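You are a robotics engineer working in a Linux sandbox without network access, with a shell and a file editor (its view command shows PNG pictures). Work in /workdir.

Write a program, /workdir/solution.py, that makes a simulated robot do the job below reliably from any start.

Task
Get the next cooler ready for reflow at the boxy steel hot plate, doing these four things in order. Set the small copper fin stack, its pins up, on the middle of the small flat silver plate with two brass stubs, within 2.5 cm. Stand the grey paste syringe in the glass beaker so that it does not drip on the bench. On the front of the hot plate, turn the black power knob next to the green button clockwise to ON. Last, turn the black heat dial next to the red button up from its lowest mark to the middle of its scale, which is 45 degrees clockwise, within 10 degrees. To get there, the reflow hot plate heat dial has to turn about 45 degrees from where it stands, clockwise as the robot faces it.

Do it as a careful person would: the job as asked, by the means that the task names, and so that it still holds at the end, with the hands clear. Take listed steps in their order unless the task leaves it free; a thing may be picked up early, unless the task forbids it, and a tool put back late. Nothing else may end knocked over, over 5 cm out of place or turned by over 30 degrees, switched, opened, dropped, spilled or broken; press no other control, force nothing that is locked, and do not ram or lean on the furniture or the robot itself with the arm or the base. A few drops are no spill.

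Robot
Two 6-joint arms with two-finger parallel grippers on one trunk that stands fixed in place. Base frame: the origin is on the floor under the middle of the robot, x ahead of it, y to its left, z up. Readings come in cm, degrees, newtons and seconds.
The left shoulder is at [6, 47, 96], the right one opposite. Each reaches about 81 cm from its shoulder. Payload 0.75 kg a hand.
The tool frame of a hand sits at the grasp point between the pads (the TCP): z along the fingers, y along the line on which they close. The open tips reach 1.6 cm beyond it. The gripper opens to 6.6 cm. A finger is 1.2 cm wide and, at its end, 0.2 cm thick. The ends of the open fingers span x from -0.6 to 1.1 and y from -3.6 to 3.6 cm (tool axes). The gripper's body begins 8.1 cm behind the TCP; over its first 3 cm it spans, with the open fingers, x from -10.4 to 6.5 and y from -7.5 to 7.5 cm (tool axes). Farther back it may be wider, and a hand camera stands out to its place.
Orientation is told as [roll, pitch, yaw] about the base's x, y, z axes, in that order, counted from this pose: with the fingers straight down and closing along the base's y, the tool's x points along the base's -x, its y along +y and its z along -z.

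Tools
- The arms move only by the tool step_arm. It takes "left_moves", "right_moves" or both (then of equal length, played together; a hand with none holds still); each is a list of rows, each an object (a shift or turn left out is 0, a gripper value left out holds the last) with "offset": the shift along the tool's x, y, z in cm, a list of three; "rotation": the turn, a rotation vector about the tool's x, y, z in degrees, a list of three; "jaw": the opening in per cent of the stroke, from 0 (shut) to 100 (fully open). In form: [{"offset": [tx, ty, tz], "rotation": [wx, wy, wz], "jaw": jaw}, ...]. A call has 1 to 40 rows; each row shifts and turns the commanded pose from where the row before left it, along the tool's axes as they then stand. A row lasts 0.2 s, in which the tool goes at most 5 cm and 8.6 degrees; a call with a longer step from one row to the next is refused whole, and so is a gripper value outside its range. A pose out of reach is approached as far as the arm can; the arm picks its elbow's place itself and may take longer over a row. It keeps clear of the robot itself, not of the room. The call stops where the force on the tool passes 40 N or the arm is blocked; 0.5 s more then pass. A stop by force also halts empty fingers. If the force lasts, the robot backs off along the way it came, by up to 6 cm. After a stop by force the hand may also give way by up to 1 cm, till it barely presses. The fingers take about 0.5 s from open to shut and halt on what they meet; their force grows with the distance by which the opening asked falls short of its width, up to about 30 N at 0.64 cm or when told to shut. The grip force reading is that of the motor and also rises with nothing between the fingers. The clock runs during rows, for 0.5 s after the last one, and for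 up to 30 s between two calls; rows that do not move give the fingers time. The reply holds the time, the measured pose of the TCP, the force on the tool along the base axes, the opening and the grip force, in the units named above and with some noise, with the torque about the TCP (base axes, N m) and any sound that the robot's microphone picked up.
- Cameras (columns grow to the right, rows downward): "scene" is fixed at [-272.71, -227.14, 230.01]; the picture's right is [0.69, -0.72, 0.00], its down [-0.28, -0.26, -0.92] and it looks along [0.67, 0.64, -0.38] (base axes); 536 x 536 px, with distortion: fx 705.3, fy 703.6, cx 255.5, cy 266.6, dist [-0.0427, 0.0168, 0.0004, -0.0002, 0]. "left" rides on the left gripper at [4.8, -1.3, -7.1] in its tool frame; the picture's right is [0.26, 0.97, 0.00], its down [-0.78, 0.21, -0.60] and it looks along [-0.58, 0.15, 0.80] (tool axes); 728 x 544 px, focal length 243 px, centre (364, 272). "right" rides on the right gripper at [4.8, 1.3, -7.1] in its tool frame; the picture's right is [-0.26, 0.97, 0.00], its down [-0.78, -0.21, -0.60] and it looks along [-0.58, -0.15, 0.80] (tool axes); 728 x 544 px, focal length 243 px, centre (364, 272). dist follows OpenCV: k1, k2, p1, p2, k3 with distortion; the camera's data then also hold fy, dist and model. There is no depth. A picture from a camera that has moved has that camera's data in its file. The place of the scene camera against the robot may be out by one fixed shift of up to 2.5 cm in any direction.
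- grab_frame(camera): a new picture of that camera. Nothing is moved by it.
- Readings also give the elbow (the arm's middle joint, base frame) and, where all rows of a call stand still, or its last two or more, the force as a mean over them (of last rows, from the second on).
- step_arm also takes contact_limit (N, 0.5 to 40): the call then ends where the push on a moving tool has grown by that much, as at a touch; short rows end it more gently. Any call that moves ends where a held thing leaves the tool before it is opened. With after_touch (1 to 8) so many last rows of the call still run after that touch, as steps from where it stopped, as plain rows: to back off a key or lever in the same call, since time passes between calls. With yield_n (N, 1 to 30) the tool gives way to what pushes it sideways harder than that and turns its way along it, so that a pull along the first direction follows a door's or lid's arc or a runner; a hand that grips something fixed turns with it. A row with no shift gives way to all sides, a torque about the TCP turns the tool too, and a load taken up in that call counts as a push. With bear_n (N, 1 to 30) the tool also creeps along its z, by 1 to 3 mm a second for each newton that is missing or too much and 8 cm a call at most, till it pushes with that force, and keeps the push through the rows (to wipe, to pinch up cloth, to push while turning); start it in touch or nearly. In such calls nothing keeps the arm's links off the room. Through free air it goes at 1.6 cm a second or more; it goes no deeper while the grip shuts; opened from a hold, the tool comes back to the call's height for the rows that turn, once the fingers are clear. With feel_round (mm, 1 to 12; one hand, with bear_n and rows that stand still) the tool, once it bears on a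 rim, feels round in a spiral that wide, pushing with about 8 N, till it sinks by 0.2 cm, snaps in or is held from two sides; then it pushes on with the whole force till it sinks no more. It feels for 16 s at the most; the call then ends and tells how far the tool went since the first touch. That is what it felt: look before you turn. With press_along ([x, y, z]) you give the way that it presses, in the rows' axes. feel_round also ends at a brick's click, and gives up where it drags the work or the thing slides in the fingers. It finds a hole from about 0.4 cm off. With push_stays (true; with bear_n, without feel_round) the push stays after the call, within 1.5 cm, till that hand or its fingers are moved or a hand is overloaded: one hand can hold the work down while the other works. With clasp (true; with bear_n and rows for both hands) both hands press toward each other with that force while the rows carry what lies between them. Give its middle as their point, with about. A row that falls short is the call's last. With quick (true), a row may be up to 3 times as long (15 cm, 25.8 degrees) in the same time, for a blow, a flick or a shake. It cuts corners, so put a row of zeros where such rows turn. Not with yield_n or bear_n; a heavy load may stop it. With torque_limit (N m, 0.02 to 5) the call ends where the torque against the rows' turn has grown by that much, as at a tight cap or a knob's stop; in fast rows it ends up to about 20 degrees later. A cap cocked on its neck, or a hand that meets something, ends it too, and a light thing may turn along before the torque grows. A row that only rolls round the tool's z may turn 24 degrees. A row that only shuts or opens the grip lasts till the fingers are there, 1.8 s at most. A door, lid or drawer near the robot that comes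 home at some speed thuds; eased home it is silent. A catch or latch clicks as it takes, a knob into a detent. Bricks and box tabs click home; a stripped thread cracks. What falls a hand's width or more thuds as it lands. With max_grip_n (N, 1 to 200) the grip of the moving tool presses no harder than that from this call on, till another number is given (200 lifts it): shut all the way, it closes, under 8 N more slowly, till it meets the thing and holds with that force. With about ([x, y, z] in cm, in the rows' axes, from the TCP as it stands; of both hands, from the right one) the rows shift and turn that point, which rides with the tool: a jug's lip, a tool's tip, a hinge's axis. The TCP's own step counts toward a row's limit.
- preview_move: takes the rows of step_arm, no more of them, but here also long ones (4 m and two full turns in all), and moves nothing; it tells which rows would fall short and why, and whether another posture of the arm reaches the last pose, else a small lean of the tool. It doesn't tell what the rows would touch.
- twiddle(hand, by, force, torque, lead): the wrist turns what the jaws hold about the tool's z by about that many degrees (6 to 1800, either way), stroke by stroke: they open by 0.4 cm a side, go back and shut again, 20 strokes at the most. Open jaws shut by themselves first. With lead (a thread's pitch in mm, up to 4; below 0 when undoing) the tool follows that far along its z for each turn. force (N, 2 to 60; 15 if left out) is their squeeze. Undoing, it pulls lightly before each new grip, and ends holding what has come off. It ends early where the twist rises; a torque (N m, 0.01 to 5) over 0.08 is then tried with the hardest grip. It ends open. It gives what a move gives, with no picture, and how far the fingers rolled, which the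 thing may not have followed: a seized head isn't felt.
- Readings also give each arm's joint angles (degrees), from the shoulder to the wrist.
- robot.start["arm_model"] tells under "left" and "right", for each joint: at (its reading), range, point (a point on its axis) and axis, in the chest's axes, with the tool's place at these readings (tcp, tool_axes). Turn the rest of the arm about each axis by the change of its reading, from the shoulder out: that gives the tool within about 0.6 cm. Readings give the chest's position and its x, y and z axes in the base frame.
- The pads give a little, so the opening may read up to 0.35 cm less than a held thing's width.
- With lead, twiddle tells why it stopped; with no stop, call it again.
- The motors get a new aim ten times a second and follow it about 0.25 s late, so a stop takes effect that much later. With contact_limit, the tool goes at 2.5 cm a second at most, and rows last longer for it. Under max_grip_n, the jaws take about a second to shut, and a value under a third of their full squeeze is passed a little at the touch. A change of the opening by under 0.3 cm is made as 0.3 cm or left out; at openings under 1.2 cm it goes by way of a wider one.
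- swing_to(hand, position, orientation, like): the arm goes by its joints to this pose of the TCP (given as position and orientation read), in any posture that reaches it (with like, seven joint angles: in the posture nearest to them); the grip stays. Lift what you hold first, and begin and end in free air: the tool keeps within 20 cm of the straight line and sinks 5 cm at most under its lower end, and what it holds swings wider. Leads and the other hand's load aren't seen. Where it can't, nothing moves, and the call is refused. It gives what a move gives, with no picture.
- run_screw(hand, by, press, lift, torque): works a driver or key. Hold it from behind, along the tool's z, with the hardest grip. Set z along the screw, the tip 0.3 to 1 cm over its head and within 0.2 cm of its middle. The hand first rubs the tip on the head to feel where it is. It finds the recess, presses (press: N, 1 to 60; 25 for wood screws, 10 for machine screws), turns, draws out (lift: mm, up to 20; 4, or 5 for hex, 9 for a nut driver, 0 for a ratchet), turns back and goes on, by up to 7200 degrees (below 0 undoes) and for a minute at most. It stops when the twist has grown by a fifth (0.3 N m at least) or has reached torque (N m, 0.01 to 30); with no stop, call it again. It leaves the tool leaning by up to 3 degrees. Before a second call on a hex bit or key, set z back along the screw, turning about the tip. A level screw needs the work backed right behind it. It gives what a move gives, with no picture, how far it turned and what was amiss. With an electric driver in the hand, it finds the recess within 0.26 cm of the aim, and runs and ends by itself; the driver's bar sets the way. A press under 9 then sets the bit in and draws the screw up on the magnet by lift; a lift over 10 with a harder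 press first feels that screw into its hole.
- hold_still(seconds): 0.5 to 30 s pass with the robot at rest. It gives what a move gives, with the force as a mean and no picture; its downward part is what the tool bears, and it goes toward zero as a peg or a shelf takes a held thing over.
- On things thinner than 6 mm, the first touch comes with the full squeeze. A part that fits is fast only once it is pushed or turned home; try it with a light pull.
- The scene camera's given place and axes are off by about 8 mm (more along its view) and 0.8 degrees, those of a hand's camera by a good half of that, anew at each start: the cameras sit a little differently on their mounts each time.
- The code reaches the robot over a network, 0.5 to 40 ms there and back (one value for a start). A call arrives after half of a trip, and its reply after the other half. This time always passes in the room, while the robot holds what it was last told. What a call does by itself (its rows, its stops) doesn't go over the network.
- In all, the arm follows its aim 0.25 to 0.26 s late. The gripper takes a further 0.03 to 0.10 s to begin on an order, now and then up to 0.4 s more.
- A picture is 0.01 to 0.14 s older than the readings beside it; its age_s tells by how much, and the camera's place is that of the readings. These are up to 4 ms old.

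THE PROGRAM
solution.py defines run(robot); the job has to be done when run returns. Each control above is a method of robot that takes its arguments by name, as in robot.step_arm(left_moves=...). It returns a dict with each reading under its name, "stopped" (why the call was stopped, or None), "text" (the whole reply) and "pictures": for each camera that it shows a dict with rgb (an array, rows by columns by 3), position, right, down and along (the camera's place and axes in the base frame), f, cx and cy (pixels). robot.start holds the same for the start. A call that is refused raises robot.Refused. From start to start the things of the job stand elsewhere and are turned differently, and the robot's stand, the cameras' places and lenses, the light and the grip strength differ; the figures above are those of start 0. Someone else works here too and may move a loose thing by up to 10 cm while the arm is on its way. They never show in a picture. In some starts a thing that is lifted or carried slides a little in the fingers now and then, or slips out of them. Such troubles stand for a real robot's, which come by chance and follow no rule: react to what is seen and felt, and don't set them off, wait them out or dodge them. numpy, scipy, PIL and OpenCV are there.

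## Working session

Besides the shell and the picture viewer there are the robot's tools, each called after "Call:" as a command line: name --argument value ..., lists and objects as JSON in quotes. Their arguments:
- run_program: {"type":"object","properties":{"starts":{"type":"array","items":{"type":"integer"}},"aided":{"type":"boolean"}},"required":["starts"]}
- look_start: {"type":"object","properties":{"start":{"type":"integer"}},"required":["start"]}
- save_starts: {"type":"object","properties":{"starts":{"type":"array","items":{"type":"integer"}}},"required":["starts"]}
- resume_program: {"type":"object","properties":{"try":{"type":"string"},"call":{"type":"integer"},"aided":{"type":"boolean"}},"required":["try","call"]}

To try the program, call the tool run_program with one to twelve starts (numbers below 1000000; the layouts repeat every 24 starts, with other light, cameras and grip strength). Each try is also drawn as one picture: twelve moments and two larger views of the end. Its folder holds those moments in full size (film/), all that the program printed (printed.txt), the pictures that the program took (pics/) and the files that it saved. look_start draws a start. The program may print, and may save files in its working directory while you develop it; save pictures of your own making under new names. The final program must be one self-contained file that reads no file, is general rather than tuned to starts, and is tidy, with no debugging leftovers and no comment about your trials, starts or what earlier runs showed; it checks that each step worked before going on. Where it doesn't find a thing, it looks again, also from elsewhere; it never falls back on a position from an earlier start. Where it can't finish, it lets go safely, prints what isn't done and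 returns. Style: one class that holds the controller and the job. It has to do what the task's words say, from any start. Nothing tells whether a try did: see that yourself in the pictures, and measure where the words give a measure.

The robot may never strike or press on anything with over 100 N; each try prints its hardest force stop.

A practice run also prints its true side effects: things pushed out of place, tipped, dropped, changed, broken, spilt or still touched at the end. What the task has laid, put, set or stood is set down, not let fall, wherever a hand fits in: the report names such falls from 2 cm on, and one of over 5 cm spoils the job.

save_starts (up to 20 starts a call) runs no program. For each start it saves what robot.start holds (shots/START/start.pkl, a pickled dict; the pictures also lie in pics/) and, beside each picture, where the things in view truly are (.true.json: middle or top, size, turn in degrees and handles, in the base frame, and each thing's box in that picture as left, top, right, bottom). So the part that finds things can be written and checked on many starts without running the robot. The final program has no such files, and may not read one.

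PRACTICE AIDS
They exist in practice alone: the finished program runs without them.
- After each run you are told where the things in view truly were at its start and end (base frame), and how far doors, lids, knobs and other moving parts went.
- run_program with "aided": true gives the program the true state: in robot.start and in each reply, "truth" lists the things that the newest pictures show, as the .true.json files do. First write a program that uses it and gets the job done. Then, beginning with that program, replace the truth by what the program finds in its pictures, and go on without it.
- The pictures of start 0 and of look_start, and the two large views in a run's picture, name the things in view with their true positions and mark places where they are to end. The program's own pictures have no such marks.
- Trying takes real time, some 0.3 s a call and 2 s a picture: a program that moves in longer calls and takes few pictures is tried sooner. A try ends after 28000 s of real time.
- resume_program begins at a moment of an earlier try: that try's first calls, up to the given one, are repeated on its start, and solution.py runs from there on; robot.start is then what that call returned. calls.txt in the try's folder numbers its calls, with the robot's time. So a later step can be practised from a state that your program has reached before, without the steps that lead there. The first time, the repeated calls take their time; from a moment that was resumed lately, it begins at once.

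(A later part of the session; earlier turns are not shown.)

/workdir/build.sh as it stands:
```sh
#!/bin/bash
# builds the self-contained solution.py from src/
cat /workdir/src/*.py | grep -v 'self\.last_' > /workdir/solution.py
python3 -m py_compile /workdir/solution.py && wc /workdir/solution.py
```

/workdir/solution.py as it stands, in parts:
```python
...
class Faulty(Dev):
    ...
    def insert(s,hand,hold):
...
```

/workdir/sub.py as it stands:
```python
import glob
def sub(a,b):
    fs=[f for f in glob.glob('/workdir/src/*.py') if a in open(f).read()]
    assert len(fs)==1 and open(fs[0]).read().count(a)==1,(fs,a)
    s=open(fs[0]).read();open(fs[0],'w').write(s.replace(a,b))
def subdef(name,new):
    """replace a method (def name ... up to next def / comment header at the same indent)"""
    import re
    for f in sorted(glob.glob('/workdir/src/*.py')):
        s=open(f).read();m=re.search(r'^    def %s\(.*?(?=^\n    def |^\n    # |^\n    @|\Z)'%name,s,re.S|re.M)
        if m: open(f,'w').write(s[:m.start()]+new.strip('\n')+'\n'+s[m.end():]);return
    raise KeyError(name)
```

```bash
cd /workdir; cat src/e_move.py
```

```text
    # Clearance

    def distance(self, points, ignore=()):
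        """How far points in the bench frame are from the nearest obstacle."""
        boxes = [*FIXTURES, (inv(self.bench) @ TRUNK[0], TRUNK[1])]
        boxes += [(shift(*(pivot + [-1.35, 0.0, -1.7])), (1.35, 1.7, 1.7))
                  for name, pivot in KNOBS.items() if name not in ignore]
        boxes += [(self.pose(name), half) for name, half in BULK.items() if name in self.places and name not in ignore]
        gaps = [box_distance(points, pose, half) for pose, half in boxes]
        if "bench" not in ignore:
            gaps.append(points[..., Z] - (0.0 if BEAKER in self.places else RIM_HEIGHT))
        if BEAKER in self.places and BEAKER not in ignore:
            aside = norm(points[..., :2] - self.places[BEAKER][:2], axis=-1) - RIM
            above = points[..., Z] - RIM_HEIGHT
            gaps.append(np.hypot(excess(aside), excess(above)) - excess(-np.maximum(aside, above)) - 0.5)
        if self.flange is not None and BEAKER not in ignore:
            gaps.append(norm((points - self.flange) * [1.0, 1.0, 1.6], axis=-1) - 1.7)
        return np.min(gaps, axis=0) - self.slack

    def clearance(self, hand, joints, width=STROKE, load=None, ignore=()):
        """The least gap of arm, hand and load at each set of joint readings, less what their place is in doubt."""
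        wrist, tool = (inv(self.bench) @ frame for frame in links(hand, joints + self.errors[hand][:6]))
        skin = np.vstack(fingers(FINGER_SKIN, width) + [BODY] + ([] if load is None else [load]))
        gaps = self.distance(carry(tool, skin), ignore) - np.clip(-0.1 * skin[:, Z], 0.0, 0.8)
        forearm, neck = carry(wrist, grid([0], [0], np.arange(-30, 1, 3))), carry(tool, grid([0], [0], [-17, -14]))
        arm = np.concatenate([forearm, neck], axis=-2)
        return np.minimum(gaps.min(axis=-1), self.distance(arm, ignore).min(axis=-1) - 5.0)

    def rate(self, hand, poses, width=STROKE, load=None, ignore=(), wanted=1.5):
        """A cost for each pose that grows near the joints' limits and near obstacles, and is infinite beyond."""
        joints = self.aim_for(hand, poses)
        room = joint_room(joints)
        cost = np.full(room.shape, np.inf)
        reached = np.flatnonzero(room > 0)
        for start in range(0, len(reached), 40):
            some = reached[start:start + 40]
            gap = self.clearance(hand, joints[some], width, load, ignore)
            tightness = excess(1 - gap / wanted) ** 2 + excess(1 - room[some] / 20) ** 2
            cost[some] = np.where(gap > 0, 3 * tightness, np.inf)
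        return cost

    # Moving

    def step(self, hand, rows):
        self.reading.update(self.robot.step_arm(**{f"{hand}_moves": rows}))
        stopped = self.reading["stopped"]
        if self.held[hand] is not None and (self.width(hand) < BARREL or "left the tool" in str(stopped)):
            raise Slip
        if stopped:
            print(f"At {self.reading['clock']:.0f} s a move was {stopped}.")
        return not stopped

    def wind(self, hand):
        """How far the shoulder's command is ahead of its reading, by the torque that shows in the force."""
        wrist = links(hand, self.joints(hand))[0][:3, 3] - SHOULDER[hand]
        axis = np.cross([0.0, 0.0, 1.0], wrist) / norm(wrist[:2])
        torque = np.cross(wrist, self.reading[f"{hand}_ft_force"]) @ axis
        return -SHOULDER_GIVE * torque - SAG * radius(hand, self.joints(hand))

    def drive(self, hand, path, pace, press=0.0):
        """Takes the arm through a list of joint readings, bearing down with some force; False if it was stopped.

        Friction holds the shoulder until its command leads by enough, so that lead is added to the rows.
        """
        def leads(joints):
            return SHOULDER_LEAD + (LEAD_PER_CM + SHOULDER_GIVE * press) * radius(hand, joints)

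        start, shoulder = self.joints(hand), np.eye(6)[1]
        lead = min(self.wind(hand), leads(start)[1]) if press else np.clip(self.wind(hand), *leads(start))
        aims = [start + lead * shoulder]
        for change, joints in zip(np.diff([start, *path], axis=0)[:, 1], path):
            up, down = leads(joints)
            lead = np.clip(lead + 4.0 * change * (down - up), up, down)
            probe = hops(hand, np.linspace(aims[-1], joints + lead * shoulder, 9))
            count = int(8 * max(norm(probe[:, :3], axis=1).max(), norm(probe[:, 3:], axis=1).max() / 2.2) / pace) + 1
            aims += list(np.linspace(aims[-1], joints + lead * shoulder, count + 1)[1:])
        rows = [row(hop) for hop in hops(hand, np.array(aims))]
        through = all(self.step(hand, rows[i:i + 40]) for i in range(0, len(rows), 40))
        self.strain[hand] = (self.strain[hand] + path[-1] - self.joints(hand)) * through
        return through

    def nudge(self, hand, pose):
        """One short move to a pose. Where the shoulder would hardly turn, the finer joints stand in for it."""
        goal = self.follow(hand, [pose])[0]
        change = goal[1] - self.joints(hand)[1]
        if abs(change) < 0.5:
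            effect = np.array([unscrew(hop) for hop in inv(pose) @ self.tool(hand, goal + np.eye(6))]).T
            effect[3:] *= 0.05
            stand_ins = np.linalg.lstsq(np.delete(effect, 1, axis=1), effect[:, 1] * change, rcond=None)[0]
            goal = goal + np.insert(stand_ins, 1, -change)
        return self.drive(hand, [goal], 1.2)

    def miss(self, hand, pose):
        error = unscrew(inv(pose) @ self.tool(hand))
        return max(norm(error[:3]), norm(error[3:]) / 10)

    def settle(self, hand, pose, within=0.2, tries=5):
        """Corrects the tool's pose till it reads right; False if it does not get there."""
        for _ in range(tries):
            if self.miss(hand, pose) < within or not self.nudge(hand, pose):
                break
        return self.miss(hand, pose) < within

    def relax(self, hand):
        """Takes back the part of the command that the tool could not follow."""
        hop = unscrew(inv(self.tool(hand, self.joints(hand) + self.strain[hand])) @ self.tool(hand))
        count = int(max(norm(hop[:3]), norm(hop[3:]) / 2) / 1.5) + 1
        self.step(hand, [row(hop / count)] * count)
        self.strain[hand] = np.zeros(6)

    def slide(self, hand, pose, stride=1.2):
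        """Moves the tool straight to a pose in corrected strides. If something holds it back, it gives up gently."""
        start = self.tool(hand)
        way = unscrew(inv(start) @ pose)
        count = int(max(norm(way[:3]), norm(way[3:]) / 5) / stride) + 1
        for index in range(1, count + 1):
            self.strain[hand] = np.zeros(6)
            waypoint = start @ screw(way * index / count)
            if not (self.nudge(hand, waypoint) and self.settle(hand, waypoint, 0.55, 2)):
                self.relax(hand)
                return False
        return True

    def reach_in(self, hand, pose, jaw):
        """Sets the jaws and advances along the fingers to a pose; False if it does not get there."""
        self.grip(hand, jaw)
        if self.slide(hand, pose @ shift(z=-1.0)):
            self.settle(hand, pose @ shift(z=-1.0))
            self.settle(hand, pose, tries=2)
        return self.miss(hand, pose) < 0.75

    def withdraw(self, hand, rise=0.0):
        self.slide(hand, shift(z=rise) @ self.tool(hand) @ shift(z=-RUN_UP), 2.0)
        self.grip(hand, STROKE)

    def route(self, hand, goal):
        """The best way from here to some joint readings, by way of a point over either end if need be."""
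        def detours(joints):
            pose = self.tool(hand, joints)
            options = [self.aim_for(hand, shift(-back, 0.0, rise) @ pose) for back, rise in ((0, 3), (0, 8), (5, 1.5))]
            options += [joints - [0, lean, bend, 0, 0, 0] for lean, bend in ((7, -3), (15, -8), (28, -18))]
            return [[]] + [[tuple(option)] for option in options if joint_room(option) > -3]

        @cache
        def leg(first, last):
            joints = np.linspace(first, last, int(abs(np.subtract(last, first)).max() / 3) + 4)
            return self.clearance(hand, joints, self.width(hand), load), self.tool(hand, joints)[:, :3, 3]

        def cost(path):
            gaps, places = (np.concatenate(values) for values in zip(*map(leg, path, path[1:])))
            run = np.cumsum(np.r_[0, norm(np.diff(places, axis=0), axis=1)])
            needed = np.minimum(gaps[0] + 0.3 * run, gaps[-1] + 0.3 * (run[-1] - run))
            short = excess(np.minimum(needed, 3.0 if load is None else 1.8) - gaps).max()
            hazard = 0.0 if load is None else places[:, Z].max() + excess(FRONT + 10.0 - places[:, X].min())
            self.last_short = short
            return run[-1] + 60 * short + 2 * len(path) + 2 * hazard

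        start, load = self.joints(hand), self.held[hand]
        paths = [[tuple(start), *first, *last, tuple(goal)] for first, last in product(detours(start), detours(goal))]
        self.last_route = cost(min(paths, key=cost))
        return list(np.array(min(paths, key=cost)[1:]))

    def travel(self, hand, pose):
        """Takes the tool to a pose through free air, after sending the other arm out of the way."""
        self.park(OTHER[hand])
        self.go(hand, self.aim_for(hand, pose))

    def go(self, hand, goal):
        for _ in range(3):
            if self.drive(hand, self.route(hand, goal), 3.2 if self.held[hand] is None else 1.6):
                return
        raise Trouble(f"the {hand} arm is blocked")

    def park(self, hand):
        if abs(self.joints(hand) - HOME[hand]).max() > 6:
            self.go(hand, HOME[hand])

    def grip(self, hand, width):
        self.step(hand, [{"jaw": 100.0 * min(width / STROKE, 1.0)}, {}])

    # Looking

    def glance(self, hand):
        self.step(hand, [{}])
        return self.snap(hand)

    def get_bearings(self):
        """Finds the hot plate, and calibrates both arms on it."""
        for hand in SIDE:
            self.drive(hand, [HOME[hand]], 3.2)
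        for azimuth, hand in product((20.0, -10.0, 50.0), SIDE):
            side = SIDE[hand]
            self.drive(hand, [joints_for(hand, shift(30.0, 24.0 * side, 116.0) @ pointing(-azimuth * side, 40.0))], 3.2)
            found = self.find_buttons(self.glance(hand))
            if found:
                self.stand[:3] = found[1]
                break
        else:
            raise Trouble("the hot plate is nowhere to be seen")
        azimuth, tilt, roll, away = grid(np.arange(-60, 61, 10), (22, 36, 50), (-30, 0, 30), (24, 30, 36)).T
        poses = shift(-2.0, 0.0, 3.0) @ pointing(azimuth, tilt, roll) @ shift(z=-away)
        for hand in (hand, OTHER[hand]):
            options = np.flatnonzero(self.rate(hand, poses) < 1.0)
            if len(options) < 15:
                continue
            self.hands.append(hand)
            joints = self.aim_for(hand, poses[options])
            chosen = [norm(joints - joints.mean(axis=0), axis=1).argmin()]
            for _ in range(4):
                differences = norm((joints[:, None] - joints[chosen]) * [2, 2, 1, 1, 1, 0.5], axis=2)
                chosen.append(differences.min(axis=1).argmax())
            for index in chosen[:1] + sorted(chosen[1:], key=lambda index: joints[index, 5]):
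                self.travel(hand, poses[options[index]])
                self.glance(hand)
        self.calibrate()
        self.slack = 0.0

    def in_sight(self, hand, poses, points):
        """The share of some points that a hand's camera sees from each pose."""
        return sample(self.free_pixels(hand), self.project(hand, poses @ self.lens(hand), points)).mean(axis=1)

    def likeness(self, hand, poses, views, scale):
        """A cost for each pose that puts a hand's camera near where it was in earlier views."""
        eyes = (poses @ self.lens(hand))[:, :3, 3]
        return sum(4 * np.exp(-norm(eyes - self.camera(view)[:3, 3], axis=1) / scale) for view in views)

    def swing(self, hand, poses, start=None):
        """The largest turn of a joint on the way to each pose, from some pose or from the present one."""
        joints = self.joints(hand) if start is None else self.aim_for(hand, start)
        return abs(self.aim_for(hand, poses) - joints).max(axis=1)

    def vantage(self, points, away, tilt, unlike):
        """A hand and a pose from which it sees some points from about that far, unlike some earlier views."""
        azimuth, tilts, aside, spare = grid(range(-105, 106, 15), range(0, 61, 15), (-0.05, 0.2), (0, 5, 11, 20)).T
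        back = away + spare
        poses = shift(*points.mean(axis=0)) @ pointing(azimuth, tilts) @ shift(aside * back, 0.0, -back)
        askew = np.degrees(np.arccos(np.minimum(poses[:, :3, Z] @ pointing(0.0, tilt)[:3, Z], 1.0)))
        options = []
        for hand in self.hands:
            cost = self.rate(hand, poses, self.width(hand), self.held[hand], wanted=4.0) + askew / 25 + spare / 6
            cost += self.likeness(hand, poses, unlike, 10.0) + self.swing(hand, poses) / 60
            cost -= 15 * self.in_sight(hand, poses, points)
            options.append((cost.min(), hand, poses[cost.argmin()]))
        cost, hand, pose = min(options, key=lambda option: option[0])
        if not np.isfinite(cost):
            raise Trouble("no camera can be brought to look there")
        return hand, pose

    def look(self, points, away, unlike, tilt=10.0):
        hand, pose = self.vantage(points, away, tilt, unlike)
        self.travel(hand, pose)
        return self.observe(hand)

    def observe(self, hand):
        view = self.glance(hand)
        self.align([view], (5, 2))
        return view

    def survey(self, unlike=()):
        """Views of the whole bench in front of the hot plate."""
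        views = []
        for y in (-20.0, 0.0, 20.0):
            area = grid(np.arange(FRONT + 2, -1, 3), y + np.arange(-12, 13, 3), [1.0])
            views.append(self.look(area, 27.0, [*unlike, *views]))
        return views

    def note(self, name, views, within=13.0):
        """Updates the place of a thing from some views; False if they do not show it near its last place."""
        place = self.find(name, views, within)
        if place is None:
            return False
        if name in self.places:
            place[2] = self.places[name][2] + wrap(place[2] - self.places[name][2], THINGS[name].period)
        self.places[name] = place
        return True

    def search(self, name):
        """Finds a thing anew: near its last place first, then all over the bench, from ever other points."""
        views = []
        if name in self.places:
            self.sought.add(name)
            area = grid(*(self.places[name][:2, None] + np.arange(-9, 10, 3)), [THINGS[name].level])
            for away in (22.0, 26.0, 30.0):
                views.append(self.look(area, away, views))
                if len(views) > 1 and self.note(name, views, 16.0):
                    return
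        for _ in range(2):
            views += self.survey(views)
            if self.note(name, views[-3:], np.inf) or self.note(name, views, np.inf):
                return
        raise Trouble(f"the {name} cannot be found")
```

```bash
cd /workdir; d=$(ls -d */033_start45 033_start45 2>/dev/null | head -1); echo $d; tail -20 $d/printed.txt | cut -c1-250; tail -5 $d/calls.txt | cut -c1-250; cat tmp/sol_up.py; cat lg.sh
```

```text
runs/033_start45
50 plan syringe right 28 None 3.6
Stopped: the rows must be a list of 1 to 40 entries. Not done: stand the syringe in the beaker; turn the power on; turn the heat dial to the middle of its scale.
93 real 269 s, cpu 55, clock 176, 254 MB
88 166.4 s step_arm
89 167.6 s step_arm
90 168.3 s step_arm
91 168.4 s grab_frame
92 176.0 s step_arm
exec(open('/workdir/devjob.py').read())
K=int(os.getcwd().split('start')[-1]) if 'start' in os.getcwd() else 0
class Faulty(Dev):
    done=False;late=False
    def insert(s,hand,hold):
        if s.done or not UP(K): return super().insert(hand,hold)
        s.done=True;rng=np.random.default_rng(K)
        bx,by=s.places[BEAKER][:2]
        x,y,az=grid(np.arange(-24,-7,3),by+np.arange(-9,16,3),np.arange(-120,121,30)).T
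        poses=lying(x,y,az,0.3)@turn(Y,90)@turn(X,180.)@shift(-SYRINGE_END)@hold
        cost=s.rate(hand,poses)+s.rate(hand,poses@shift(z=-RUN_UP))+np.where((s.distance(np.c_[x,y,0*x+1],('bench',))>1.3)&(y>by-4),0,np.inf)+np.hypot(x-bx,y-by)/10
        pose=poses[np.argmin(cost+rng.random(len(cost))*2)]
        s.travel(hand,shift(z=3)@pose);s.slide(hand,pose);s.settle(hand,pose,.1);s.relax(hand)
        held=s.held[hand];s.held[hand]=None
        for w in (2.3,3.,4.): s.grip(hand,w)
        s.say('FAULT stood',fmt(s.true(SYRINGE)));s.held[hand]=held
        raise Slip
    def hover(s,hand,hold):
        s.late=not s.done;s.done=True
        return super().hover(hand,hold)
    def drive(s,hand,path,pace,**k):
        if s.late and s.held[hand] is not None:
            s.late=False;P=np.array([s.joints(hand),*path]);run=np.r_[0,np.cumsum(abs(np.diff(P,axis=0)).max(1))];u=run[-1]*np.random.default_rng(K).uniform(.35,.95)
            super().drive(hand,[*P[1:][run[1:]<u],np.array([np.interp(u,run,c) for c in P.T])],pace);s.say('FAULT late',round(u/run[-1],2),fmt(s.tool(hand)),fmt(s.true(SYRINGE)))
            s.robot.step_arm(**{hand+'_moves':[{'jaw':50},{}]});s.n+=1;s.step(hand,[{'jaw':0},{},{}])
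        return super().drive(hand,path,pace,**k)
    def set_stack(s): pass
    def turn_knob(s,*a,**k): pass
UP=lambda k:k in(29,28,45)
def run(robot):
    j=Faulty(robot)
    try: j.run()
    finally: j.save()
#!/bin/bash
# lg.sh run from to : compact log
awk -v a=$2 -v b=$3 '$1>=a && $1<=b' /workdir/runs/$1/log.txt | grep -v ' route \|   off \| snap ' | sed -E 's/ z \[[^]]*\]//; s/ F \[[^]]*\]//; s/ q \[[^]]*\]//; s/ M [-0-9.]+//; s/ t [0-9.]+//; s/ +/ /g; s/\[ /[/g; s/ \]/]/g' | cut -c1-${4:-170}
```

```bash
cd /workdir; cat src/g_syringe.py src/h_knob.py
```

```text
    # The syringe

    def insertions(self, hand, hold):
        """Ways to lower the syringe into the beaker, nozzle first: the tool's poses over and in it, and the costs."""
        lean, height = np.meshgrid((-12.0, -4.0, 4.0, 11.0, 17.0, 22.0), np.arange(0.7, 4.0, 0.2), indexing="ij")
        standing = turn(Y, 90 + lean) @ turn(X, 180.0) @ shift(-SYRINGE_END) @ hold
        lowered = shift(-0.62 * (RIM_HEIGHT - height) * np.tan(np.radians(lean)), 0.0, height) @ standing
        wall = np.vstack([disc(Z, RIM_HEIGHT - below, RIM, count=60) for below in (0.0, 1.0)])
        gap = finger_distance(carry(inv(lowered), wall), RELEASE_JAW).min(axis=-1)
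        fit = np.where(gap > 0.4, (height / 1.4) ** 2 + 8 * excess(0.8 - gap) + (lean / 30) ** 2, np.inf)
        best = np.arange(len(fit)), fit.argmin(axis=1)
        beaker = lying(*self.places[BEAKER][:2], np.arange(-135, 136, 15))[:, None]
        over = (beaker @ shift(z=RIM_HEIGHT + 2.2) @ standing[best]).reshape(-1, 4, 4)
        inside = (beaker @ lowered[best]).reshape(-1, 4, 4)
        cost = self.rate(hand, inside, RELEASE_JAW, ignore=(BEAKER, SYRINGE)) + np.tile(fit[best], len(beaker))
        good = np.isfinite(cost)
        cost[good] += self.rate(hand, over[good], 2 * BARREL, ignore=(SYRINGE,)) / 2
        cost[good] += self.rate(hand, inside[good] @ shift(z=-RUN_UP), ignore=(BEAKER, SYRINGE)) / 2
        return over, inside, cost

    def syringe_plan(self):
        grasps, count = GRASPS[SYRINGE], len(SYRINGE_LEANS)
        finishes = [[self.insertions(hand, hold)[2].min() if fit else np.inf
                     for hold, fit in zip(grasps.holds[::count], grasps.near_flange[::count])] for hand in self.hands]
        finishes = np.repeat(finishes, count, axis=1)
        if is_upright(self.pose(SYRINGE)):
            x, y, _ = (self.pose(SYRINGE) @ shift(z=BARREL))[:3, 3]
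            places = np.array([upright(x, y, azimuth) for azimuth in range(0, 360, 20)])
            costs = self.take_costs(SYRINGE, lying(*places.T)) + np.minimum(finishes, 10.0)[:, None]
            self.places[SYRINGE] = places[costs.min(axis=(0, 2)).argmin()]
        takes = self.take_costs(SYRINGE, self.pose(SYRINGE)[None])[:, 0]
        if (plan := self.carry_plan(SYRINGE, takes, finishes, 7.0)) is None:
            raise Trouble("the syringe cannot be brought to the beaker")
        return plan

    def insertion(self, hand, hold):
        """The best of these ways from the arm's present posture."""
        over, inside, cost = self.insertions(hand, hold)
        cost += self.swing(hand, over) / 60
        return over[cost.argmin()], inside[cost.argmin()], cost.min()

    def hover(self, hand, hold):
        """Brings the syringe over the beaker, even if it slides in the fingers; gives the pose down in it, or None."""
        for _ in range(3):
            over, inside, cost = self.insertion(hand, hold)
            if not np.isfinite(cost):
                break
            self.travel(hand, over)
            self.settle(hand, over, 0.3)
            self.glance(hand)
            if (hold := self.find_hold(hand, self.views[-2:], hold)) is None:
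                return inside
            self.held[hand] = carry(inv(hold) @ shift(z=-BARREL), THINGS[SYRINGE].skin)
        return None

    def insert(self, hand, hold):
        """Lowers the held syringe into the beaker and lets go; False, still holding it, if it does not go in."""
        if not self.recheck(BEAKER, hand, lambda: self.insertion(hand, hold)[0]):
            return False
        if (inside := self.hover(hand, hold)) is None:
            return False
        over = self.tool(hand)
        if not self.slide(hand, inside) and self.miss(hand, inside) > 2.5:
            self.slide(hand, over)
            return False
        self.held[hand] = None
        self.grip(hand, RELEASE_JAW)
        self.withdraw(hand, 2.0)
        return True

    def carry_syringe(self, hand, index, spot):
        """Takes the syringe to a spot, or else to the beaker; True if it was let go in there."""
        if not self.take(SYRINGE, hand, index):
            return False
        if spot is None and self.insert(hand, GRASPS[SYRINGE].holds[index]):
            return True
        self.put_down(spot)
        if spot is None:
            self.search(BEAKER)
        return False

    def look_at_beaker(self, away, unlike=()):
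        return self.look(carry(self.pose(BEAKER), disc(Z, RIM_HEIGHT, RIM + 2.0)), away, unlike)

    def syringe_stands(self):
        """Looks at the beaker from several sides and tells whether the syringe stands in it."""
        views = []
        for _ in range(2):
            self.flange = np.r_[self.places[BEAKER][:2], FLANGE_HEIGHT]
            for _ in range(2):
                views.append(self.look_at_beaker(14.0, views))
            if not self.note(BEAKER, views[-2:]):
                self.search(BEAKER)
            self.flange = self.find_flange(views[-2:])
            if self.flange is not None:
                return True
        return False

    def stand_syringe(self):
        self.locate(BEAKER, self.look_at_beaker(18.0))
        for _ in range(7):
            plan = self.syringe_plan()
            try:
                if not self.carry_syringe(*plan):
                    continue
            except Slip:
                self.lose(SYRINGE, plan[0])
            if self.syringe_stands():
                self.places.pop(SYRINGE, None)
                return
            self.search(SYRINGE)
        raise Trouble("the syringe does not come to stand in the beaker")

    # The knobs

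    def twist_plan(self, name, start, end, pushing):
        """The first twist of the best series that takes a knob from one angle to another, with the series' cost.

        In a twist the jaws shut at a first angle, which brings the blade in line with them, and turn it to a
        last one. The series may end in a push, which costs so much more.
        """
        angles = np.linspace(start, end, int(abs(end - start) / 10) + 2)
        poses = (blade(self.pivots[name], angles)[:, None] @ KNOB_HOLDS).reshape(-1, 4, 4)
        twists = []
        for hand in self.hands:
            near, far = (self.rate(hand, tools, KNOB_JAW, ignore=(name,), wanted=1.0).reshape(len(angles), -1)
                         for tools in (poses, poses @ shift(z=-RUN_UP)))
            swings = abs(np.diff(self.aim_for(hand, poses).reshape(len(angles), -1, 6), axis=0)).max(axis=2)
            for first, last in combinations_with_replacement(range(len(angles)), 2):
                costs = near[first:last + 1].max(axis=0) + (far[first] + far[last]) / 4 + KNOB_HOLD_COSTS
                costs += (swings[first:last].max(axis=0, initial=0.0) / 28) ** 4
                twists.append((costs.min() + 1.5, hand, costs.argmin(), first, last))
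        onward = np.zeros(len(angles))
        for here in reversed(range(len(angles) - 1)):
            leads = abs(angles - angles[here])
            cost, hand, hold, first, last = min(
                (cost + (leads[first] / 25) ** 2 + onward[last], hand, hold, first, last)
                for cost, hand, hold, first, last in twists if first >= here and last > here and leads[first] < 39)
            onward[here] = min(cost, pushing + 1.0 + leads[-1] / 15)
        return cost, hand, KNOB_HOLDS[hold], angles[first], angles[last]

    def twist(self, name, hand, hold, first, last):
        """Grips a knob's blade and turns it; False if the fingers did not get hold of it."""
        self.travel(hand, blade(self.pivots[name], first) @ hold @ shift(z=-RUN_UP))
        self.find_pointer(name, self.observe(hand))
        pivot = self.pivots[name]
        held = self.reach_in(hand, blade(pivot, first) @ hold, KNOB_JAW)
        if held:
            self.grip(hand, 0.0)
            held = self.width(hand) > 0.5
            self.strain[hand] = np.zeros(6)
            for _ in range(2):
                rest = -unscrew(inv(blade(pivot, last)) @ self.tool(hand) @ inv(hold))[3 + X]
                poses = about(pivot, turn(X, np.linspace(0.0, rest, int(abs(rest) / 6) + 2)[1:])) @ self.tool(hand)
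                path = list(takewhile(lambda joints: abs(joints).max() < 170.0, self.follow(hand, poses)))
                if abs(rest) < 1.5 or not path or not self.drive(hand, path, 1.2):
                    break
            self.relax(hand)
            self.grip(hand, KNOB_JAW)
        self.withdraw(hand)
        return held

    def push_plan(self, name, start, end):
        """The same for pushing the blade on clockwise with a fingertip, which needs less room but is less exact."""
        azimuth, tilt, roll = grid(np.arange(-60, 61, 15), (35, 50, 65, 80), np.arange(-90, 91, 30)).T
        attitudes, first = pointing(azimuth, tilt, roll), start - 30.0
        poses = knob_pushes(self.pivots[name], np.linspace(first, end, 4), attitudes).reshape(-1, 4, 4)
        plans = []
        for hand in self.hands:
            near, far = (self.rate(hand, tools, jaw, ignore=(name,), wanted=1.0).reshape(4, -1).max(axis=0)
                         for tools, jaw in ((poses, 0.0), (poses @ shift(z=-RUN_UP), STROKE)))
            costs = near + far / 2 + (azimuth / 45) ** 2 + ((tilt - 65) / 35) ** 2 + (roll / 120) ** 2
            costs += (end - start) / 15 if end > start else np.inf
            plans.append((costs.min(), hand, attitudes[costs.argmin()], first, end))
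        return min(plans, key=lambda plan: plan[0])

    def push(self, name, hand, attitude, first, last):
        """Pushes a knob's blade round with the shut fingertips; False if they did not get behind it."""
        def poses():
            angles = np.linspace(first, last, int((last - first) / 20) + 2)
            return knob_pushes(self.pivots[name], angles, attitude)[:, 0]

        self.travel(hand, poses()[0] @ shift(z=-RUN_UP))
        self.find_pointer(name, self.observe(hand))
        behind = self.reach_in(hand, poses()[0], 0.0)
        if behind:
            for pose in poses()[1:]:
                self.strain[hand] = np.zeros(6)
                self.settle(hand, pose, 0.12, 2)
            self.relax(hand)
        self.withdraw(hand)
        return behind

    def read_knob(self, name, hand, felt):
        """The angle of a knob by its pointer, or else as it was felt."""
        views = [self.observe(hand)]
        while (angle := self.find_pointer(name, views[-1])) is None and len(views) < 4:
            views.append(self.look(disc(X, -2.0, 2.5) + KNOBS[name], 9.0, views, tilt=65.0))
        return felt if angle is None else angle

    def turn_knob(self, name, goal, against_stop=False):
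        """Turns a knob from its lowest mark to an angle. Against a stop it aims a little beyond, and may well push."""
        angle = 0.0
        beyond, pushing, low, high = (2.0, 4.0, -4.0, np.inf) if against_stop else (0.0, 20.0, -5.5, 5.5)
        for _ in range(6):
            twist = self.twist_plan(name, angle, goal + beyond, pushing)
            push = self.push_plan(name, angle, goal + 4 * beyond)
            stroke, (cost, hand, *plan) = (self.push, push) if push[0] + pushing < twist[0] else (self.twist, twist)
            self.last_cost = cost
            if not np.isfinite(cost):
                raise Trouble(f"the {name} is out of reach")
            felt = plan[-1] if stroke(name, hand, *plan) else angle
            angle = self.read_knob(name, hand, felt)
            if low < angle - goal < high:
                return
        raise Trouble(f"the {name} stays at {angle:.0f} degrees")

    # The job

    def take_stock(self):
        self.survey()
        views = list(self.views)
        for name in (BEAKER, PLATE, STACK, SYRINGE):
            if not self.note(name, views):
                self.search(name)

    def clear_hands(self):
        """Sets down what is still held, and takes both hands away."""
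        for hand in SIDE:
            with suppress(Trouble, Slip, self.robot.Refused):
                if self.held[hand] is not None:
                    self.put_down()
        for hand in SIDE:
            with suppress(Trouble, Slip, self.robot.Refused):
                self.park(hand)

    def run(self):
        steps = [("set the fin stack on the plate", self.set_stack),
                 ("stand the syringe in the beaker", self.stand_syringe),
                 ("turn the power on", lambda: self.turn_knob("power knob", 90.0, against_stop=True)),
                 ("turn the heat dial to the middle of its scale", lambda: self.turn_knob("heat dial", 45.0))]
        try:
            self.get_bearings()
            self.take_stock()
            while steps:
                self.forget_pictures()
                steps[0][1]()
                del steps[0]
        except (Trouble, self.robot.Refused) as trouble:
            print(f"Stopped: {trouble}. Not done: {'; '.join(text for text, _ in steps)}.")
        self.clear_hands()


def run(robot):
    Job(robot).run()
```

```bash
cd /workdir; cat > tmp/e1.py <<'E'
import sys;sys.path.insert(0,'/workdir')
from sub import *
sub("        count = int(max(norm(hop[:3]), norm(hop[3:]) / 2) / 1.5) + 1\n","        count = min(int(max(norm(hop[:3]), norm(hop[3:]) / 2) / 1.5) + 1, 40)\n")
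E
python3 tmp/e1.py; ./build.sh; wc -l solution.py; awk 'length>120' solution.py; grep -n "last_" solution.py; grep -n "open(\|exec(\|truth\|import " solution.py; python3 -m pyflakes solution.py 2>&1 | head; cp solution.py tmp/final_v3.py; rm -rf tmp/src_v3; cp -r src tmp/src_v3
```

```text
 1563  9615 80841 /workdir/solution.py
1563 solution.py
7:from contextlib import suppress
8:from functools import cache, partial
9:from itertools import combinations_with_replacement, product, takewhile
10:from types import SimpleNamespace
12:import cv2
13:import numpy as np
14:from scipy import fft
15:from scipy.optimize import least_squares
16:from scipy.spatial.transform import Rotation
python3.13: No module named pyflakes
```

Call:
run_program --starts '[120,121,122,123,124,125,126,127]'

```text
start 120: the program ran to its end; ended at 448 s after 254 calls; force stops 0; side effects: none; picture: runs/034_start120/film.png
truly, at the start (base frame, cm): pasted fin stack middle [64.3, -15.5, 86.1], turned -70.0 degrees; dull cold plate middle [60.7, 8.8, 85.7], turned 129.0 degrees; paste syringe middle [50.8, -8.1, 85.9], turned -162.0 degrees; glass beaker middle [45.6, -28.1, 89.7], turned 90.0 degrees; force stand middle [-138.1, -27.8, 97.5], turned -90.0 degrees; reflow hot plate power switch middle [66.8, -5.2, 89.8], turned to 0.0 degrees (shut 0.0, open 90.0); reflow hot plate heat dial middle [66.8, -25.8, 91.0], turned to 0.0 degrees (shut 0.0, open 90.0)
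truly, at the end (base frame, cm): pasted fin stack middle [61.0, 8.1, 87.5], turned -51.0 degrees; dull cold plate middle [60.7, 8.8, 85.7], turned 130.0 degrees; paste syringe middle [46.4, -28.5, 90.7], turned 135.0 degrees; glass beaker middle [45.6, -28.1, 89.7], turned 90.0 degrees; force stand middle [-138.1, -27.8, 97.5], turned -90.0 degrees; reflow hot plate power switch middle [66.8, -5.2, 89.8], turned to 90.0 degrees (shut 0.0, open 90.0); reflow hot plate heat dial middle [66.8, -25.8, 91.0], turned to 44.5 degrees (shut 0.0, open 90.0); new filter cartridge middle [55.0, 42.0, 87.0], turned -87.0 degrees; contact thermometer middle [60.9, -38.6, 86.2], turned 70.0 degrees
truly, parts that move: reflow hot plate power switch turns from 0 (shut) to 90 (open) degrees: 0 at the start, 0 to 90 on the way, 90 at the end; reflow hot plate heat dial turns from 0 (shut) to 90 (open) degrees: 0 at the start, 0 to 44.5 on the way, 44.5 at the end; reflow hot plate start button slides from 0 (shut) to 4 (open) mm: -0 at the start, -0 to -0 on the way, -0 at the end; reflow hot plate stop button slides from 0 (shut) to 4 (open) mm: -0 at the start, -0 to -0 on the way, -0 at the end; fume extractor filter door turns from 0 (shut) to 110 (open) degrees: 0 at the start, 0 to 0 on the way, 0 at the end; soldering bench solder drawer slides from 0 (shut) to 384 (open) mm: 0 at the start, 0 to 0 on the way, 0 at the end; fume extractor fan turns from 0 (shut) to 360 (open) degrees: 0 at the start, 0 to 0 on the way, 0 at the end

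start 121: the program ran to its end; ended at 412 s after 224 calls; force stops 1, the hardest at 40 N; side effects: none; picture: runs/034_start121/film.png
truly, at the start (base frame, cm): pasted fin stack middle [58.9, -9.0, 86.1], turned -33.0 degrees; dull cold plate middle [49.2, 14.0, 85.7], turned 54.0 degrees; paste syringe middle [45.2, -16.8, 85.9], turned 10.0 degrees; glass beaker middle [45.0, -23.9, 89.7], turned 90.0 degrees; force stand middle [-138.1, -17.8, 97.5], turned -90.0 degrees; reflow hot plate power switch middle [66.8, 4.8, 89.8], turned to 0.0 degrees (shut 0.0, open 90.0); reflow hot plate heat dial middle [66.8, -15.8, 91.0], turned to 0.0 degrees (shut 0.0, open 90.0)
truly, at the end (base frame, cm): pasted fin stack middle [48.7, 13.2, 87.5], turned -126.0 degrees; dull cold plate middle [49.2, 14.0, 85.7], turned 54.0 degrees; paste syringe middle [45.1, -23.9, 90.7], turned 101.0 degrees; glass beaker middle [45.0, -23.9, 89.7], turned 90.0 degrees; force stand middle [-138.1, -17.8, 97.5], turned -90.0 degrees; reflow hot plate power switch middle [66.8, 4.8, 89.8], turned to 90.0 degrees (shut 0.0, open 90.0); contact thermometer middle [52.5, -36.3, 86.2], turned 70.0 degrees; new filter cartridge middle [55.0, 52.0, 87.0], turned -87.0 degrees
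truly, parts that move: reflow hot plate power switch turns from 0 (shut) to 90 (open) degrees: 0 at the start, 0 to 90 on the way, 90 at the end; reflow hot plate heat dial turns from 0 (shut) to 90 (open) degrees: 0 at the start, 0 to 45.1 on the way, 45.1 at the end; reflow hot plate start button slides from 0 (shut) to 4 (open) mm: -0 at the start, -0 to -0 on the way, -0 at the end; reflow hot plate stop button slides from 0 (shut) to 4 (open) mm: -0 at the start, -0 to -0 on the way, -0 at the end; fume extractor filter door turns from 0 (shut) to 110 (open) degrees: 0 at the start, 0 to 0 on the way, 0 at the end; soldering bench solder drawer slides from 0 (shut) to 384 (open) mm: 0 at the start, 0 to 0 on the way, 0 at the end
At 321 s a move was stopped in row 1 (left hand): the force on the tool passed its limit at 40 N (the readings are from after the stop); the commanded pose is now the measured one.

start 122: the program ran to its end; ended at 385 s after 226 calls; force stops 0; side effects: none; picture: runs/034_start122/film.png
truly, at the start (base frame, cm): pasted fin stack middle [47.8, -26.6, 86.1], turned -170.0 degrees; dull cold plate middle [43.2, 5.5, 85.7], turned -73.0 degrees; paste syringe middle [35.6, -12.7, 85.9], turned 141.0 degrees; glass beaker middle [35.0, -29.7, 89.7], turned 90.0 degrees; force stand middle [-148.1, -27.8, 97.5], turned -90.0 degrees; reflow hot plate power switch middle [56.8, -5.2, 89.8], turned to 0.0 degrees (shut 0.0, open 90.0); reflow hot plate heat dial middle [56.8, -25.8, 91.0], turned to 0.0 degrees (shut 0.0, open 90.0); new filter cartridge middle [45.0, 42.0, 87.0], turned -87.0 degrees; reflow hot plate stop button middle [57.3, -18.4, 89.8], slid to -0.0 (shut 0.0, open 0.4); fume extractor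 filter door middle [63.2, 39.5, 100.6], turned to 0.0 degrees (shut 0.0, open 110.0); reflow hot plate start button middle [57.3, -12.8, 89.8], slid to -0.0 (shut 0.0, open 0.4); contact thermometer middle [42.5, -42.1, 86.2], turned 70.0 degrees; unbrazed chamber middle [44.1, 68.5, 85.2], turned -85.0 degrees; fume extractor power switch middle [62.8, 46.0, 91.0], turned to 0.0 degrees (shut 0.0, open 90.0)
truly, at the end (base frame, cm): pasted fin stack middle [43.3, 6.5, 87.5], turned -89.0 degrees; dull cold plate middle [43.2, 5.5, 85.7], turned -73.0 degrees; paste syringe middle [35.0, -29.4, 90.7], turned 104.0 degrees; glass beaker middle [35.0, -29.7, 89.7], turned 90.0 degrees; force stand middle [-148.1, -27.8, 97.5], turned -90.0 degrees; reflow hot plate power switch middle [56.8, -5.2, 89.8], turned to 90.0 degrees (shut 0.0, open 90.0); reflow hot plate heat dial middle [56.8, -25.8, 91.0], turned to 44.6 degrees (shut 0.0, open 90.0); contact thermometer middle [42.5, -42.1, 86.2], turned 70.0 degrees; new filter cartridge middle [45.0, 42.0, 87.0], turned -87.0 degrees; fume extractor filter door middle [63.2, 39.5, 100.6], turned to 0.0 degrees (shut 0.0, open 110.0); unbrazed chamber middle [44.1, 68.5, 85.2], turned -85.0 degrees; fume extractor power switch middle [62.8, 46.0, 91.0], turned to 0.0 degrees (shut 0.0, open 90.0)
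truly, parts that move: reflow hot plate power switch turns from 0 (shut) to 90 (open) degrees: 0 at the start, 0 to 90 on the way, 90 at the end; reflow hot plate heat dial turns from 0 (shut) to 90 (open) degrees: 0 at the start, 0 to 44.8 on the way, 44.6 at the end; reflow hot plate stop button slides from 0 (shut) to 4 (open) mm: -0 at the start, -0 to -0 on the way, -0 at the end; fume extractor filter door turns from 0 (shut) to 110 (open) degrees: 0 at the start, 0 to 0 on the way, 0 at the end; reflow hot plate start button slides from 0 (shut) to 4 (open) mm: -0 at the start, -0 to -0 on the way, -0 at the end; fume extractor power switch turns from 0 (shut) to 90 (open) degrees: 0 at the start, 0 to 0 on the way, 0 at the end; soldering bench solder drawer slides from 0 (shut) to 384 (open) mm: 0 at the start, 0 to 0 on the way, 0 at the end

start 123: the program ran to its end; ended at 396 s after 181 calls; force stops 0; side effects: none; picture: runs/034_start123/film.png
truly, at the start (base frame, cm): pasted fin stack middle [51.8, -3.8, 86.1], turned 134.0 degrees; dull cold plate middle [44.1, 20.8, 85.7], turned 15.0 degrees; paste syringe middle [32.8, 2.9, 85.9], turned 100.0 degrees; glass beaker middle [31.4, -12.9, 89.7], turned 86.0 degrees; reflow hot plate power switch middle [56.8, 14.8, 89.8], turned to 0.0 degrees (shut 0.0, open 90.0); reflow hot plate heat dial middle [56.8, -5.8, 91.0], turned to 0.0 degrees (shut 0.0, open 90.0); contact thermometer middle [42.5, -27.1, 86.2], turned 70.0 degrees; reflow hot plate stop button middle [57.3, 1.6, 89.8], slid to -0.0 (shut 0.0, open 0.4); reflow hot plate start button middle [57.3, 7.2, 89.8], slid to -0.0 (shut 0.0, open 0.4)
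truly, at the end (base frame, cm): pasted fin stack middle [43.1, 20.6, 87.5], turned 16.0 degrees; dull cold plate middle [44.1, 20.8, 85.7], turned 16.0 degrees; paste syringe middle [31.0, -13.5, 90.8], turned 74.0 degrees; glass beaker middle [31.4, -12.9, 89.7], turned 86.0 degrees; reflow hot plate power switch middle [56.8, 14.8, 89.8], turned to 90.0 degrees (shut 0.0, open 90.0); reflow hot plate heat dial middle [56.8, -5.8, 91.0], turned to 45.7 degrees (shut 0.0, open 90.0); contact thermometer middle [42.5, -27.1, 86.2], turned 70.0 degrees; new filter cartridge middle [45.0, 62.0, 87.0], turned -87.0 degrees; fume extractor filter door middle [63.2, 59.5, 100.6], turned to 0.0 degrees (shut 0.0, open 110.0)
truly, parts that move: reflow hot plate power switch turns from 0 (shut) to 90 (open) degrees: 0 at the start, 0 to 90 on the way, 90 at the end; reflow hot plate heat dial turns from 0 (shut) to 90 (open) degrees: 0 at the start, 0 to 45.7 on the way, 45.7 at the end; reflow hot plate stop button slides from 0 (shut) to 4 (open) mm: -0 at the start, -0 to -0 on the way, -0 at the end; reflow hot plate start button slides from 0 (shut) to 4 (open) mm: -0 at the start, -0 to -0 on the way, -0 at the end; fume extractor filter door turns from 0 (shut) to 110 (open) degrees: 0 at the start, 0 to 0 on the way, 0 at the end; soldering bench solder drawer slides from 0 (shut) to 384 (open) mm: 0 at the start, 0 to 0 on the way, 0 at the end; fume extractor power switch turns from 0 (shut) to 90 (open) degrees: 0 at the start, 0 to 0 on the way, 0 at the end

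start 124: the program ran to its end; ended at 515 s after 318 calls; force stops 1, the hardest at 40 N; side effects: none; picture: runs/034_start124/film.png
truly, at the start (base frame, cm): pasted fin stack middle [53.9, 0.1, 86.1], turned 15.0 degrees; dull cold plate middle [38.3, 13.7, 85.7], turned -132.0 degrees; paste syringe middle [37.4, -3.3, 85.9], turned -79.0 degrees; glass beaker middle [45.0, -9.6, 89.7], turned 90.0 degrees; reflow hot plate power switch middle [56.8, 14.8, 89.8], turned to 0.0 degrees (shut 0.0, open 90.0); reflow hot plate heat dial middle [56.8, -5.8, 91.0], turned to 0.0 degrees (shut 0.0, open 90.0); contact thermometer middle [42.5, -26.5, 86.2], turned 70.0 degrees; reflow hot plate stop button middle [57.3, 1.6, 89.8], slid to -0.0 (shut 0.0, open 0.4); reflow hot plate start button middle [57.3, 7.3, 89.8], slid to -0.0 (shut 0.0, open 0.4)
truly, at the end (base frame, cm): pasted fin stack middle [38.9, 14.4, 87.5], turned 47.0 degrees; dull cold plate middle [38.3, 13.7, 85.7], turned -132.0 degrees; paste syringe middle [44.3, -9.0, 90.7], turned -50.0 degrees; glass beaker middle [45.0, -9.6, 89.7], turned 90.0 degrees; reflow hot plate power switch middle [56.8, 14.8, 89.8], turned to 90.0 degrees (shut 0.0, open 90.0); reflow hot plate heat dial middle [56.8, -5.8, 91.0], turned to 44.9 degrees (shut 0.0, open 90.0); contact thermometer middle [42.5, -26.5, 86.2], turned 70.0 degrees; new filter cartridge middle [45.0, 62.0, 87.0], turned -87.0 degrees; fume extractor filter door middle [63.2, 59.5, 100.6], turned to 0.0 degrees (shut 0.0, open 110.0)
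truly, parts that move: reflow hot plate power switch turns from 0 (shut) to 90 (open) degrees: 0 at the start, 0 to 90 on the way, 90 at the end; reflow hot plate heat dial turns from 0 (shut) to 90 (open) degrees: 0 at the start, 0 to 45 on the way, 44.9 at the end; reflow hot plate stop button slides from 0 (shut) to 4 (open) mm: -0 at the start, -0 to -0 on the way, -0 at the end; reflow hot plate start button slides from 0 (shut) to 4 (open) mm: -0 at the start, -0 to -0 on the way, -0 at the end; fume extractor filter door turns from 0 (shut) to 110 (open) degrees: 0 at the start, 0 to 0 on the way, 0 at the end; soldering bench solder drawer slides from 0 (shut) to 384 (open) mm: 0 at the start, 0 to 0 on the way, 0 at the end
At 470 s a move was stopped in row 3 (right hand): the force on the tool passed its limit at 40 N (the readings are from after the stop); the commanded pose is now the measured one.

start 125: the program ran to its end; ended at 380 s after 187 calls; force stops 0; side effects: none; picture: runs/034_start125/film.png
truly, at the start (base frame, cm): pasted fin stack middle [47.8, -6.9, 86.1], turned 97.0 degrees; dull cold plate middle [48.7, 16.9, 85.7], turned 161.0 degrees; paste syringe middle [34.7, 4.1, 85.9], turned -118.0 degrees; glass beaker middle [33.9, -8.7, 89.7], turned -59.0 degrees; force stand middle [-148.1, -17.8, 97.5], turned -90.0 degrees; reflow hot plate power switch middle [56.8, 4.8, 89.8], turned to 0.0 degrees (shut 0.0, open 90.0); reflow hot plate heat dial middle [56.8, -15.8, 91.0], turned to 0.0 degrees (shut 0.0, open 90.0); reflow hot plate stop button middle [57.3, -8.4, 89.8], slid to -0.0 (shut 0.0, open 0.4); contact thermometer middle [50.8, -28.6, 86.2], turned 70.0 degrees; reflow hot plate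 start button middle [57.3, -2.8, 89.8], slid to -0.0 (shut 0.0, open 0.4)
truly, at the end (base frame, cm): pasted fin stack middle [49.5, 16.4, 87.5], turned 175.0 degrees; dull cold plate middle [48.7, 16.9, 85.7], turned 160.0 degrees; glass beaker middle [33.9, -8.8, 89.7], turned -59.0 degrees; force stand middle [-148.1, -17.8, 97.5], turned -90.0 degrees; reflow hot plate power switch middle [56.8, 4.8, 89.8], turned to 90.0 degrees (shut 0.0, open 90.0); new filter cartridge middle [45.0, 52.0, 87.0], turned -87.0 degrees; fume extractor filter door middle [63.2, 49.5, 100.6], turned to 0.0 degrees (shut 0.0, open 110.0); contact thermometer middle [50.8, -28.6, 86.2], turned 70.0 degrees
truly, parts that move: reflow hot plate power switch turns from 0 (shut) to 90 (open) degrees: 0 at the start, 0 to 90 on the way, 90 at the end; reflow hot plate heat dial turns from 0 (shut) to 90 (open) degrees: 0 at the start, 0 to 45.3 on the way, 45.3 at the end; reflow hot plate stop button slides from 0 (shut) to 4 (open) mm: -0 at the start, -0 to -0 on the way, -0 at the end; reflow hot plate start button slides from 0 (shut) to 4 (open) mm: -0 at the start, -0 to -0 on the way, -0 at the end; fume extractor filter door turns from 0 (shut) to 110 (open) degrees: 0 at the start, 0 to 0 on the way, 0 at the end; fume extractor power switch turns from 0 (shut) to 90 (open) degrees: 0 at the start, 0 to 0 on the way, 0 at the end; soldering bench solder drawer slides from 0 (shut) to 384 (open) mm: 0 at the start, 0 to 0 on the way, 0 at the end

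start 126: the program ran to its end; ended at 331 s after 174 calls; force stops 0; side effects: none; picture: runs/034_start126/film.png
truly, at the start (base frame, cm): pasted fin stack middle [36.3, -2.2, 86.1], turned 90.0 degrees; dull cold plate middle [55.7, 17.4, 85.7], turned 50.0 degrees; paste syringe middle [50.8, -10.6, 85.9], turned -116.0 degrees; glass beaker middle [40.0, -15.6, 89.7], turned 90.0 degrees; reflow hot plate power switch middle [61.8, 9.8, 89.8], turned to 0.0 degrees (shut 0.0, open 90.0); reflow hot plate heat dial middle [61.8, -10.8, 91.0], turned to 0.0 degrees (shut 0.0, open 90.0); contact thermometer middle [47.5, -28.0, 86.2], turned 70.0 degrees; reflow hot plate start button middle [62.3, 2.2, 89.8], slid to -0.0 (shut 0.0, open 0.4); reflow hot plate stop button middle [62.3, -3.4, 89.8], slid to -0.0 (shut 0.0, open 0.4)
truly, at the end (base frame, cm): pasted fin stack middle [55.0, 16.7, 87.5], turned -145.0 degrees; dull cold plate middle [55.7, 17.4, 85.7], turned 50.0 degrees; paste syringe middle [40.0, -15.3, 90.7], turned 105.0 degrees; glass beaker middle [40.0, -15.6, 89.7], turned 90.0 degrees; reflow hot plate power switch middle [61.8, 9.8, 89.8], turned to 90.0 degrees (shut 0.0, open 90.0); reflow hot plate heat dial middle [61.8, -10.8, 91.0], turned to 41.8 degrees (shut 0.0, open 90.0); contact thermometer middle [47.5, -28.0, 86.2], turned 70.0 degrees; new filter cartridge middle [50.0, 57.0, 87.0], turned -87.0 degrees; fume extractor filter door middle [68.2, 54.5, 100.6], turned to 0.0 degrees (shut 0.0, open 110.0)
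truly, parts that move: reflow hot plate power switch turns from 0 (shut) to 90 (open) degrees: 0 at the start, 0 to 90 on the way, 90 at the end; reflow hot plate heat dial turns from 0 (shut) to 90 (open) degrees: 0 at the start, 0 to 41.8 on the way, 41.8 at the end; reflow hot plate start button slides from 0 (shut) to 4 (open) mm: -0 at the start, -0 to -0 on the way, -0 at the end; reflow hot plate stop button slides from 0 (shut) to 4 (open) mm: -0 at the start, -0 to -0 on the way, -0 at the end; fume extractor filter door turns from 0 (shut) to 110 (open) degrees: 0 at the start, 0 to 0 on the way, 0 at the end; soldering bench solder drawer slides from 0 (shut) to 384 (open) mm: 0 at the start, 0 to 0 on the way, 0 at the end; soldering bench fins drawer slides from 0 (shut) to 384 (open) mm: 0 at the start, 0 to 0 on the way, 0 at the end

start 127: the program ran to its end; ended at 338 s after 201 calls; force stops 0; side effects: none; picture: runs/034_start127/film.png
truly, at the start (base frame, cm): pasted fin stack middle [50.0, -5.1, 86.1], turned 11.0 degrees; dull cold plate middle [53.2, 6.7, 85.7], turned -6.0 degrees; paste syringe middle [42.9, 5.1, 85.9], turned 93.0 degrees; glass beaker middle [36.9, -17.6, 89.7], turned -88.0 degrees; reflow hot plate power switch middle [61.8, 9.8, 89.8], turned to 0.0 degrees (shut 0.0, open 90.0); reflow hot plate heat dial middle [61.8, -10.8, 91.0], turned to 0.0 degrees (shut 0.0, open 90.0); contact thermometer middle [47.5, -31.6, 86.2], turned 70.0 degrees; reflow hot plate start button middle [62.3, 2.2, 89.8], slid to -0.0 (shut 0.0, open 0.4); reflow hot plate stop button middle [62.3, -3.4, 89.8], slid to -0.0 (shut 0.0, open 0.4)
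truly, at the end (base frame, cm): pasted fin stack middle [52.4, 6.6, 87.5], turned 39.0 degrees; dull cold plate middle [53.1, 6.7, 85.7], turned -5.0 degrees; paste syringe middle [37.4, -18.5, 90.7], turned 134.0 degrees; glass beaker middle [36.9, -17.6, 89.7], turned -89.0 degrees; reflow hot plate power switch middle [61.8, 9.8, 89.8], turned to 90.0 degrees (shut 0.0, open 90.0); reflow hot plate heat dial middle [61.8, -10.8, 91.0], turned to 45.1 degrees (shut 0.0, open 90.0); contact thermometer middle [47.5, -31.6, 86.2], turned 70.0 degrees; new filter cartridge middle [50.0, 57.0, 87.0], turned -87.0 degrees
truly, parts that move: reflow hot plate power switch turns from 0 (shut) to 90 (open) degrees: 0 at the start, 0 to 90 on the way, 90 at the end; reflow hot plate heat dial turns from 0 (shut) to 90 (open) degrees: 0 at the start, 0 to 45.1 on the way, 45.1 at the end; reflow hot plate start button slides from 0 (shut) to 4 (open) mm: -0 at the start, -0 to -0 on the way, -0 at the end; reflow hot plate stop button slides from 0 (shut) to 4 (open) mm: -0 at the start, -0 to -0 on the way, -0 at the end; fume extractor filter door turns from 0 (shut) to 110 (open) degrees: 0 at the start, 0 to 0 on the way, 0 at the end; soldering bench solder drawer slides from 0 (shut) to 384 (open) mm: 0 at the start, 0 to 0 on the way, 0 at the end
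```

```bash
cd /workdir; ls runs/034_start125/pics | grep png | tr '\n' ' '; cat tmp/pp.py
```

```text
000_left.png 000_right.png 000_scene.png 006_left.png 010_left.png 013_left.png 017_left.png 020_left.png 024_left.png 029_right.png 033_right.png 036_right.png 040_right.png 043_right.png 047_right.png 051_right.png 056_left.png 060_left.png 065_right.png 070_left.png 074_left.png 093_left.png 110_left.png 115_right.png 120_left.png 137_left.png 141_left.png 161_right.png 164_right.png 169_left.png 190_left.png 195_right.png 216_right.png import sys,glob,cv2,numpy as np
cols,w=int(sys.argv[1]),int(sys.argv[2]);ims=[]
for a in sys.argv[3:]:
    run,ns=a.split(':')
    for n in ns.split(','):
        f=glob.glob(f'runs/{run}/pics/{int(n):03d}_*.png')[0]
        im=cv2.resize(cv2.imread(f),(w,int(w*544/728)),interpolation=cv2.INTER_AREA); cv2.putText(im,f.split('/')[-1],(5,18),0,0.6,(0,255,255),2); ims.append(im)
while len(ims)%cols: ims.append(ims[0]*0)
cv2.imwrite('tmp/a.png',np.vstack([np.hstack(ims[i:i+cols]) for i in range(0,len(ims),cols)]))
```

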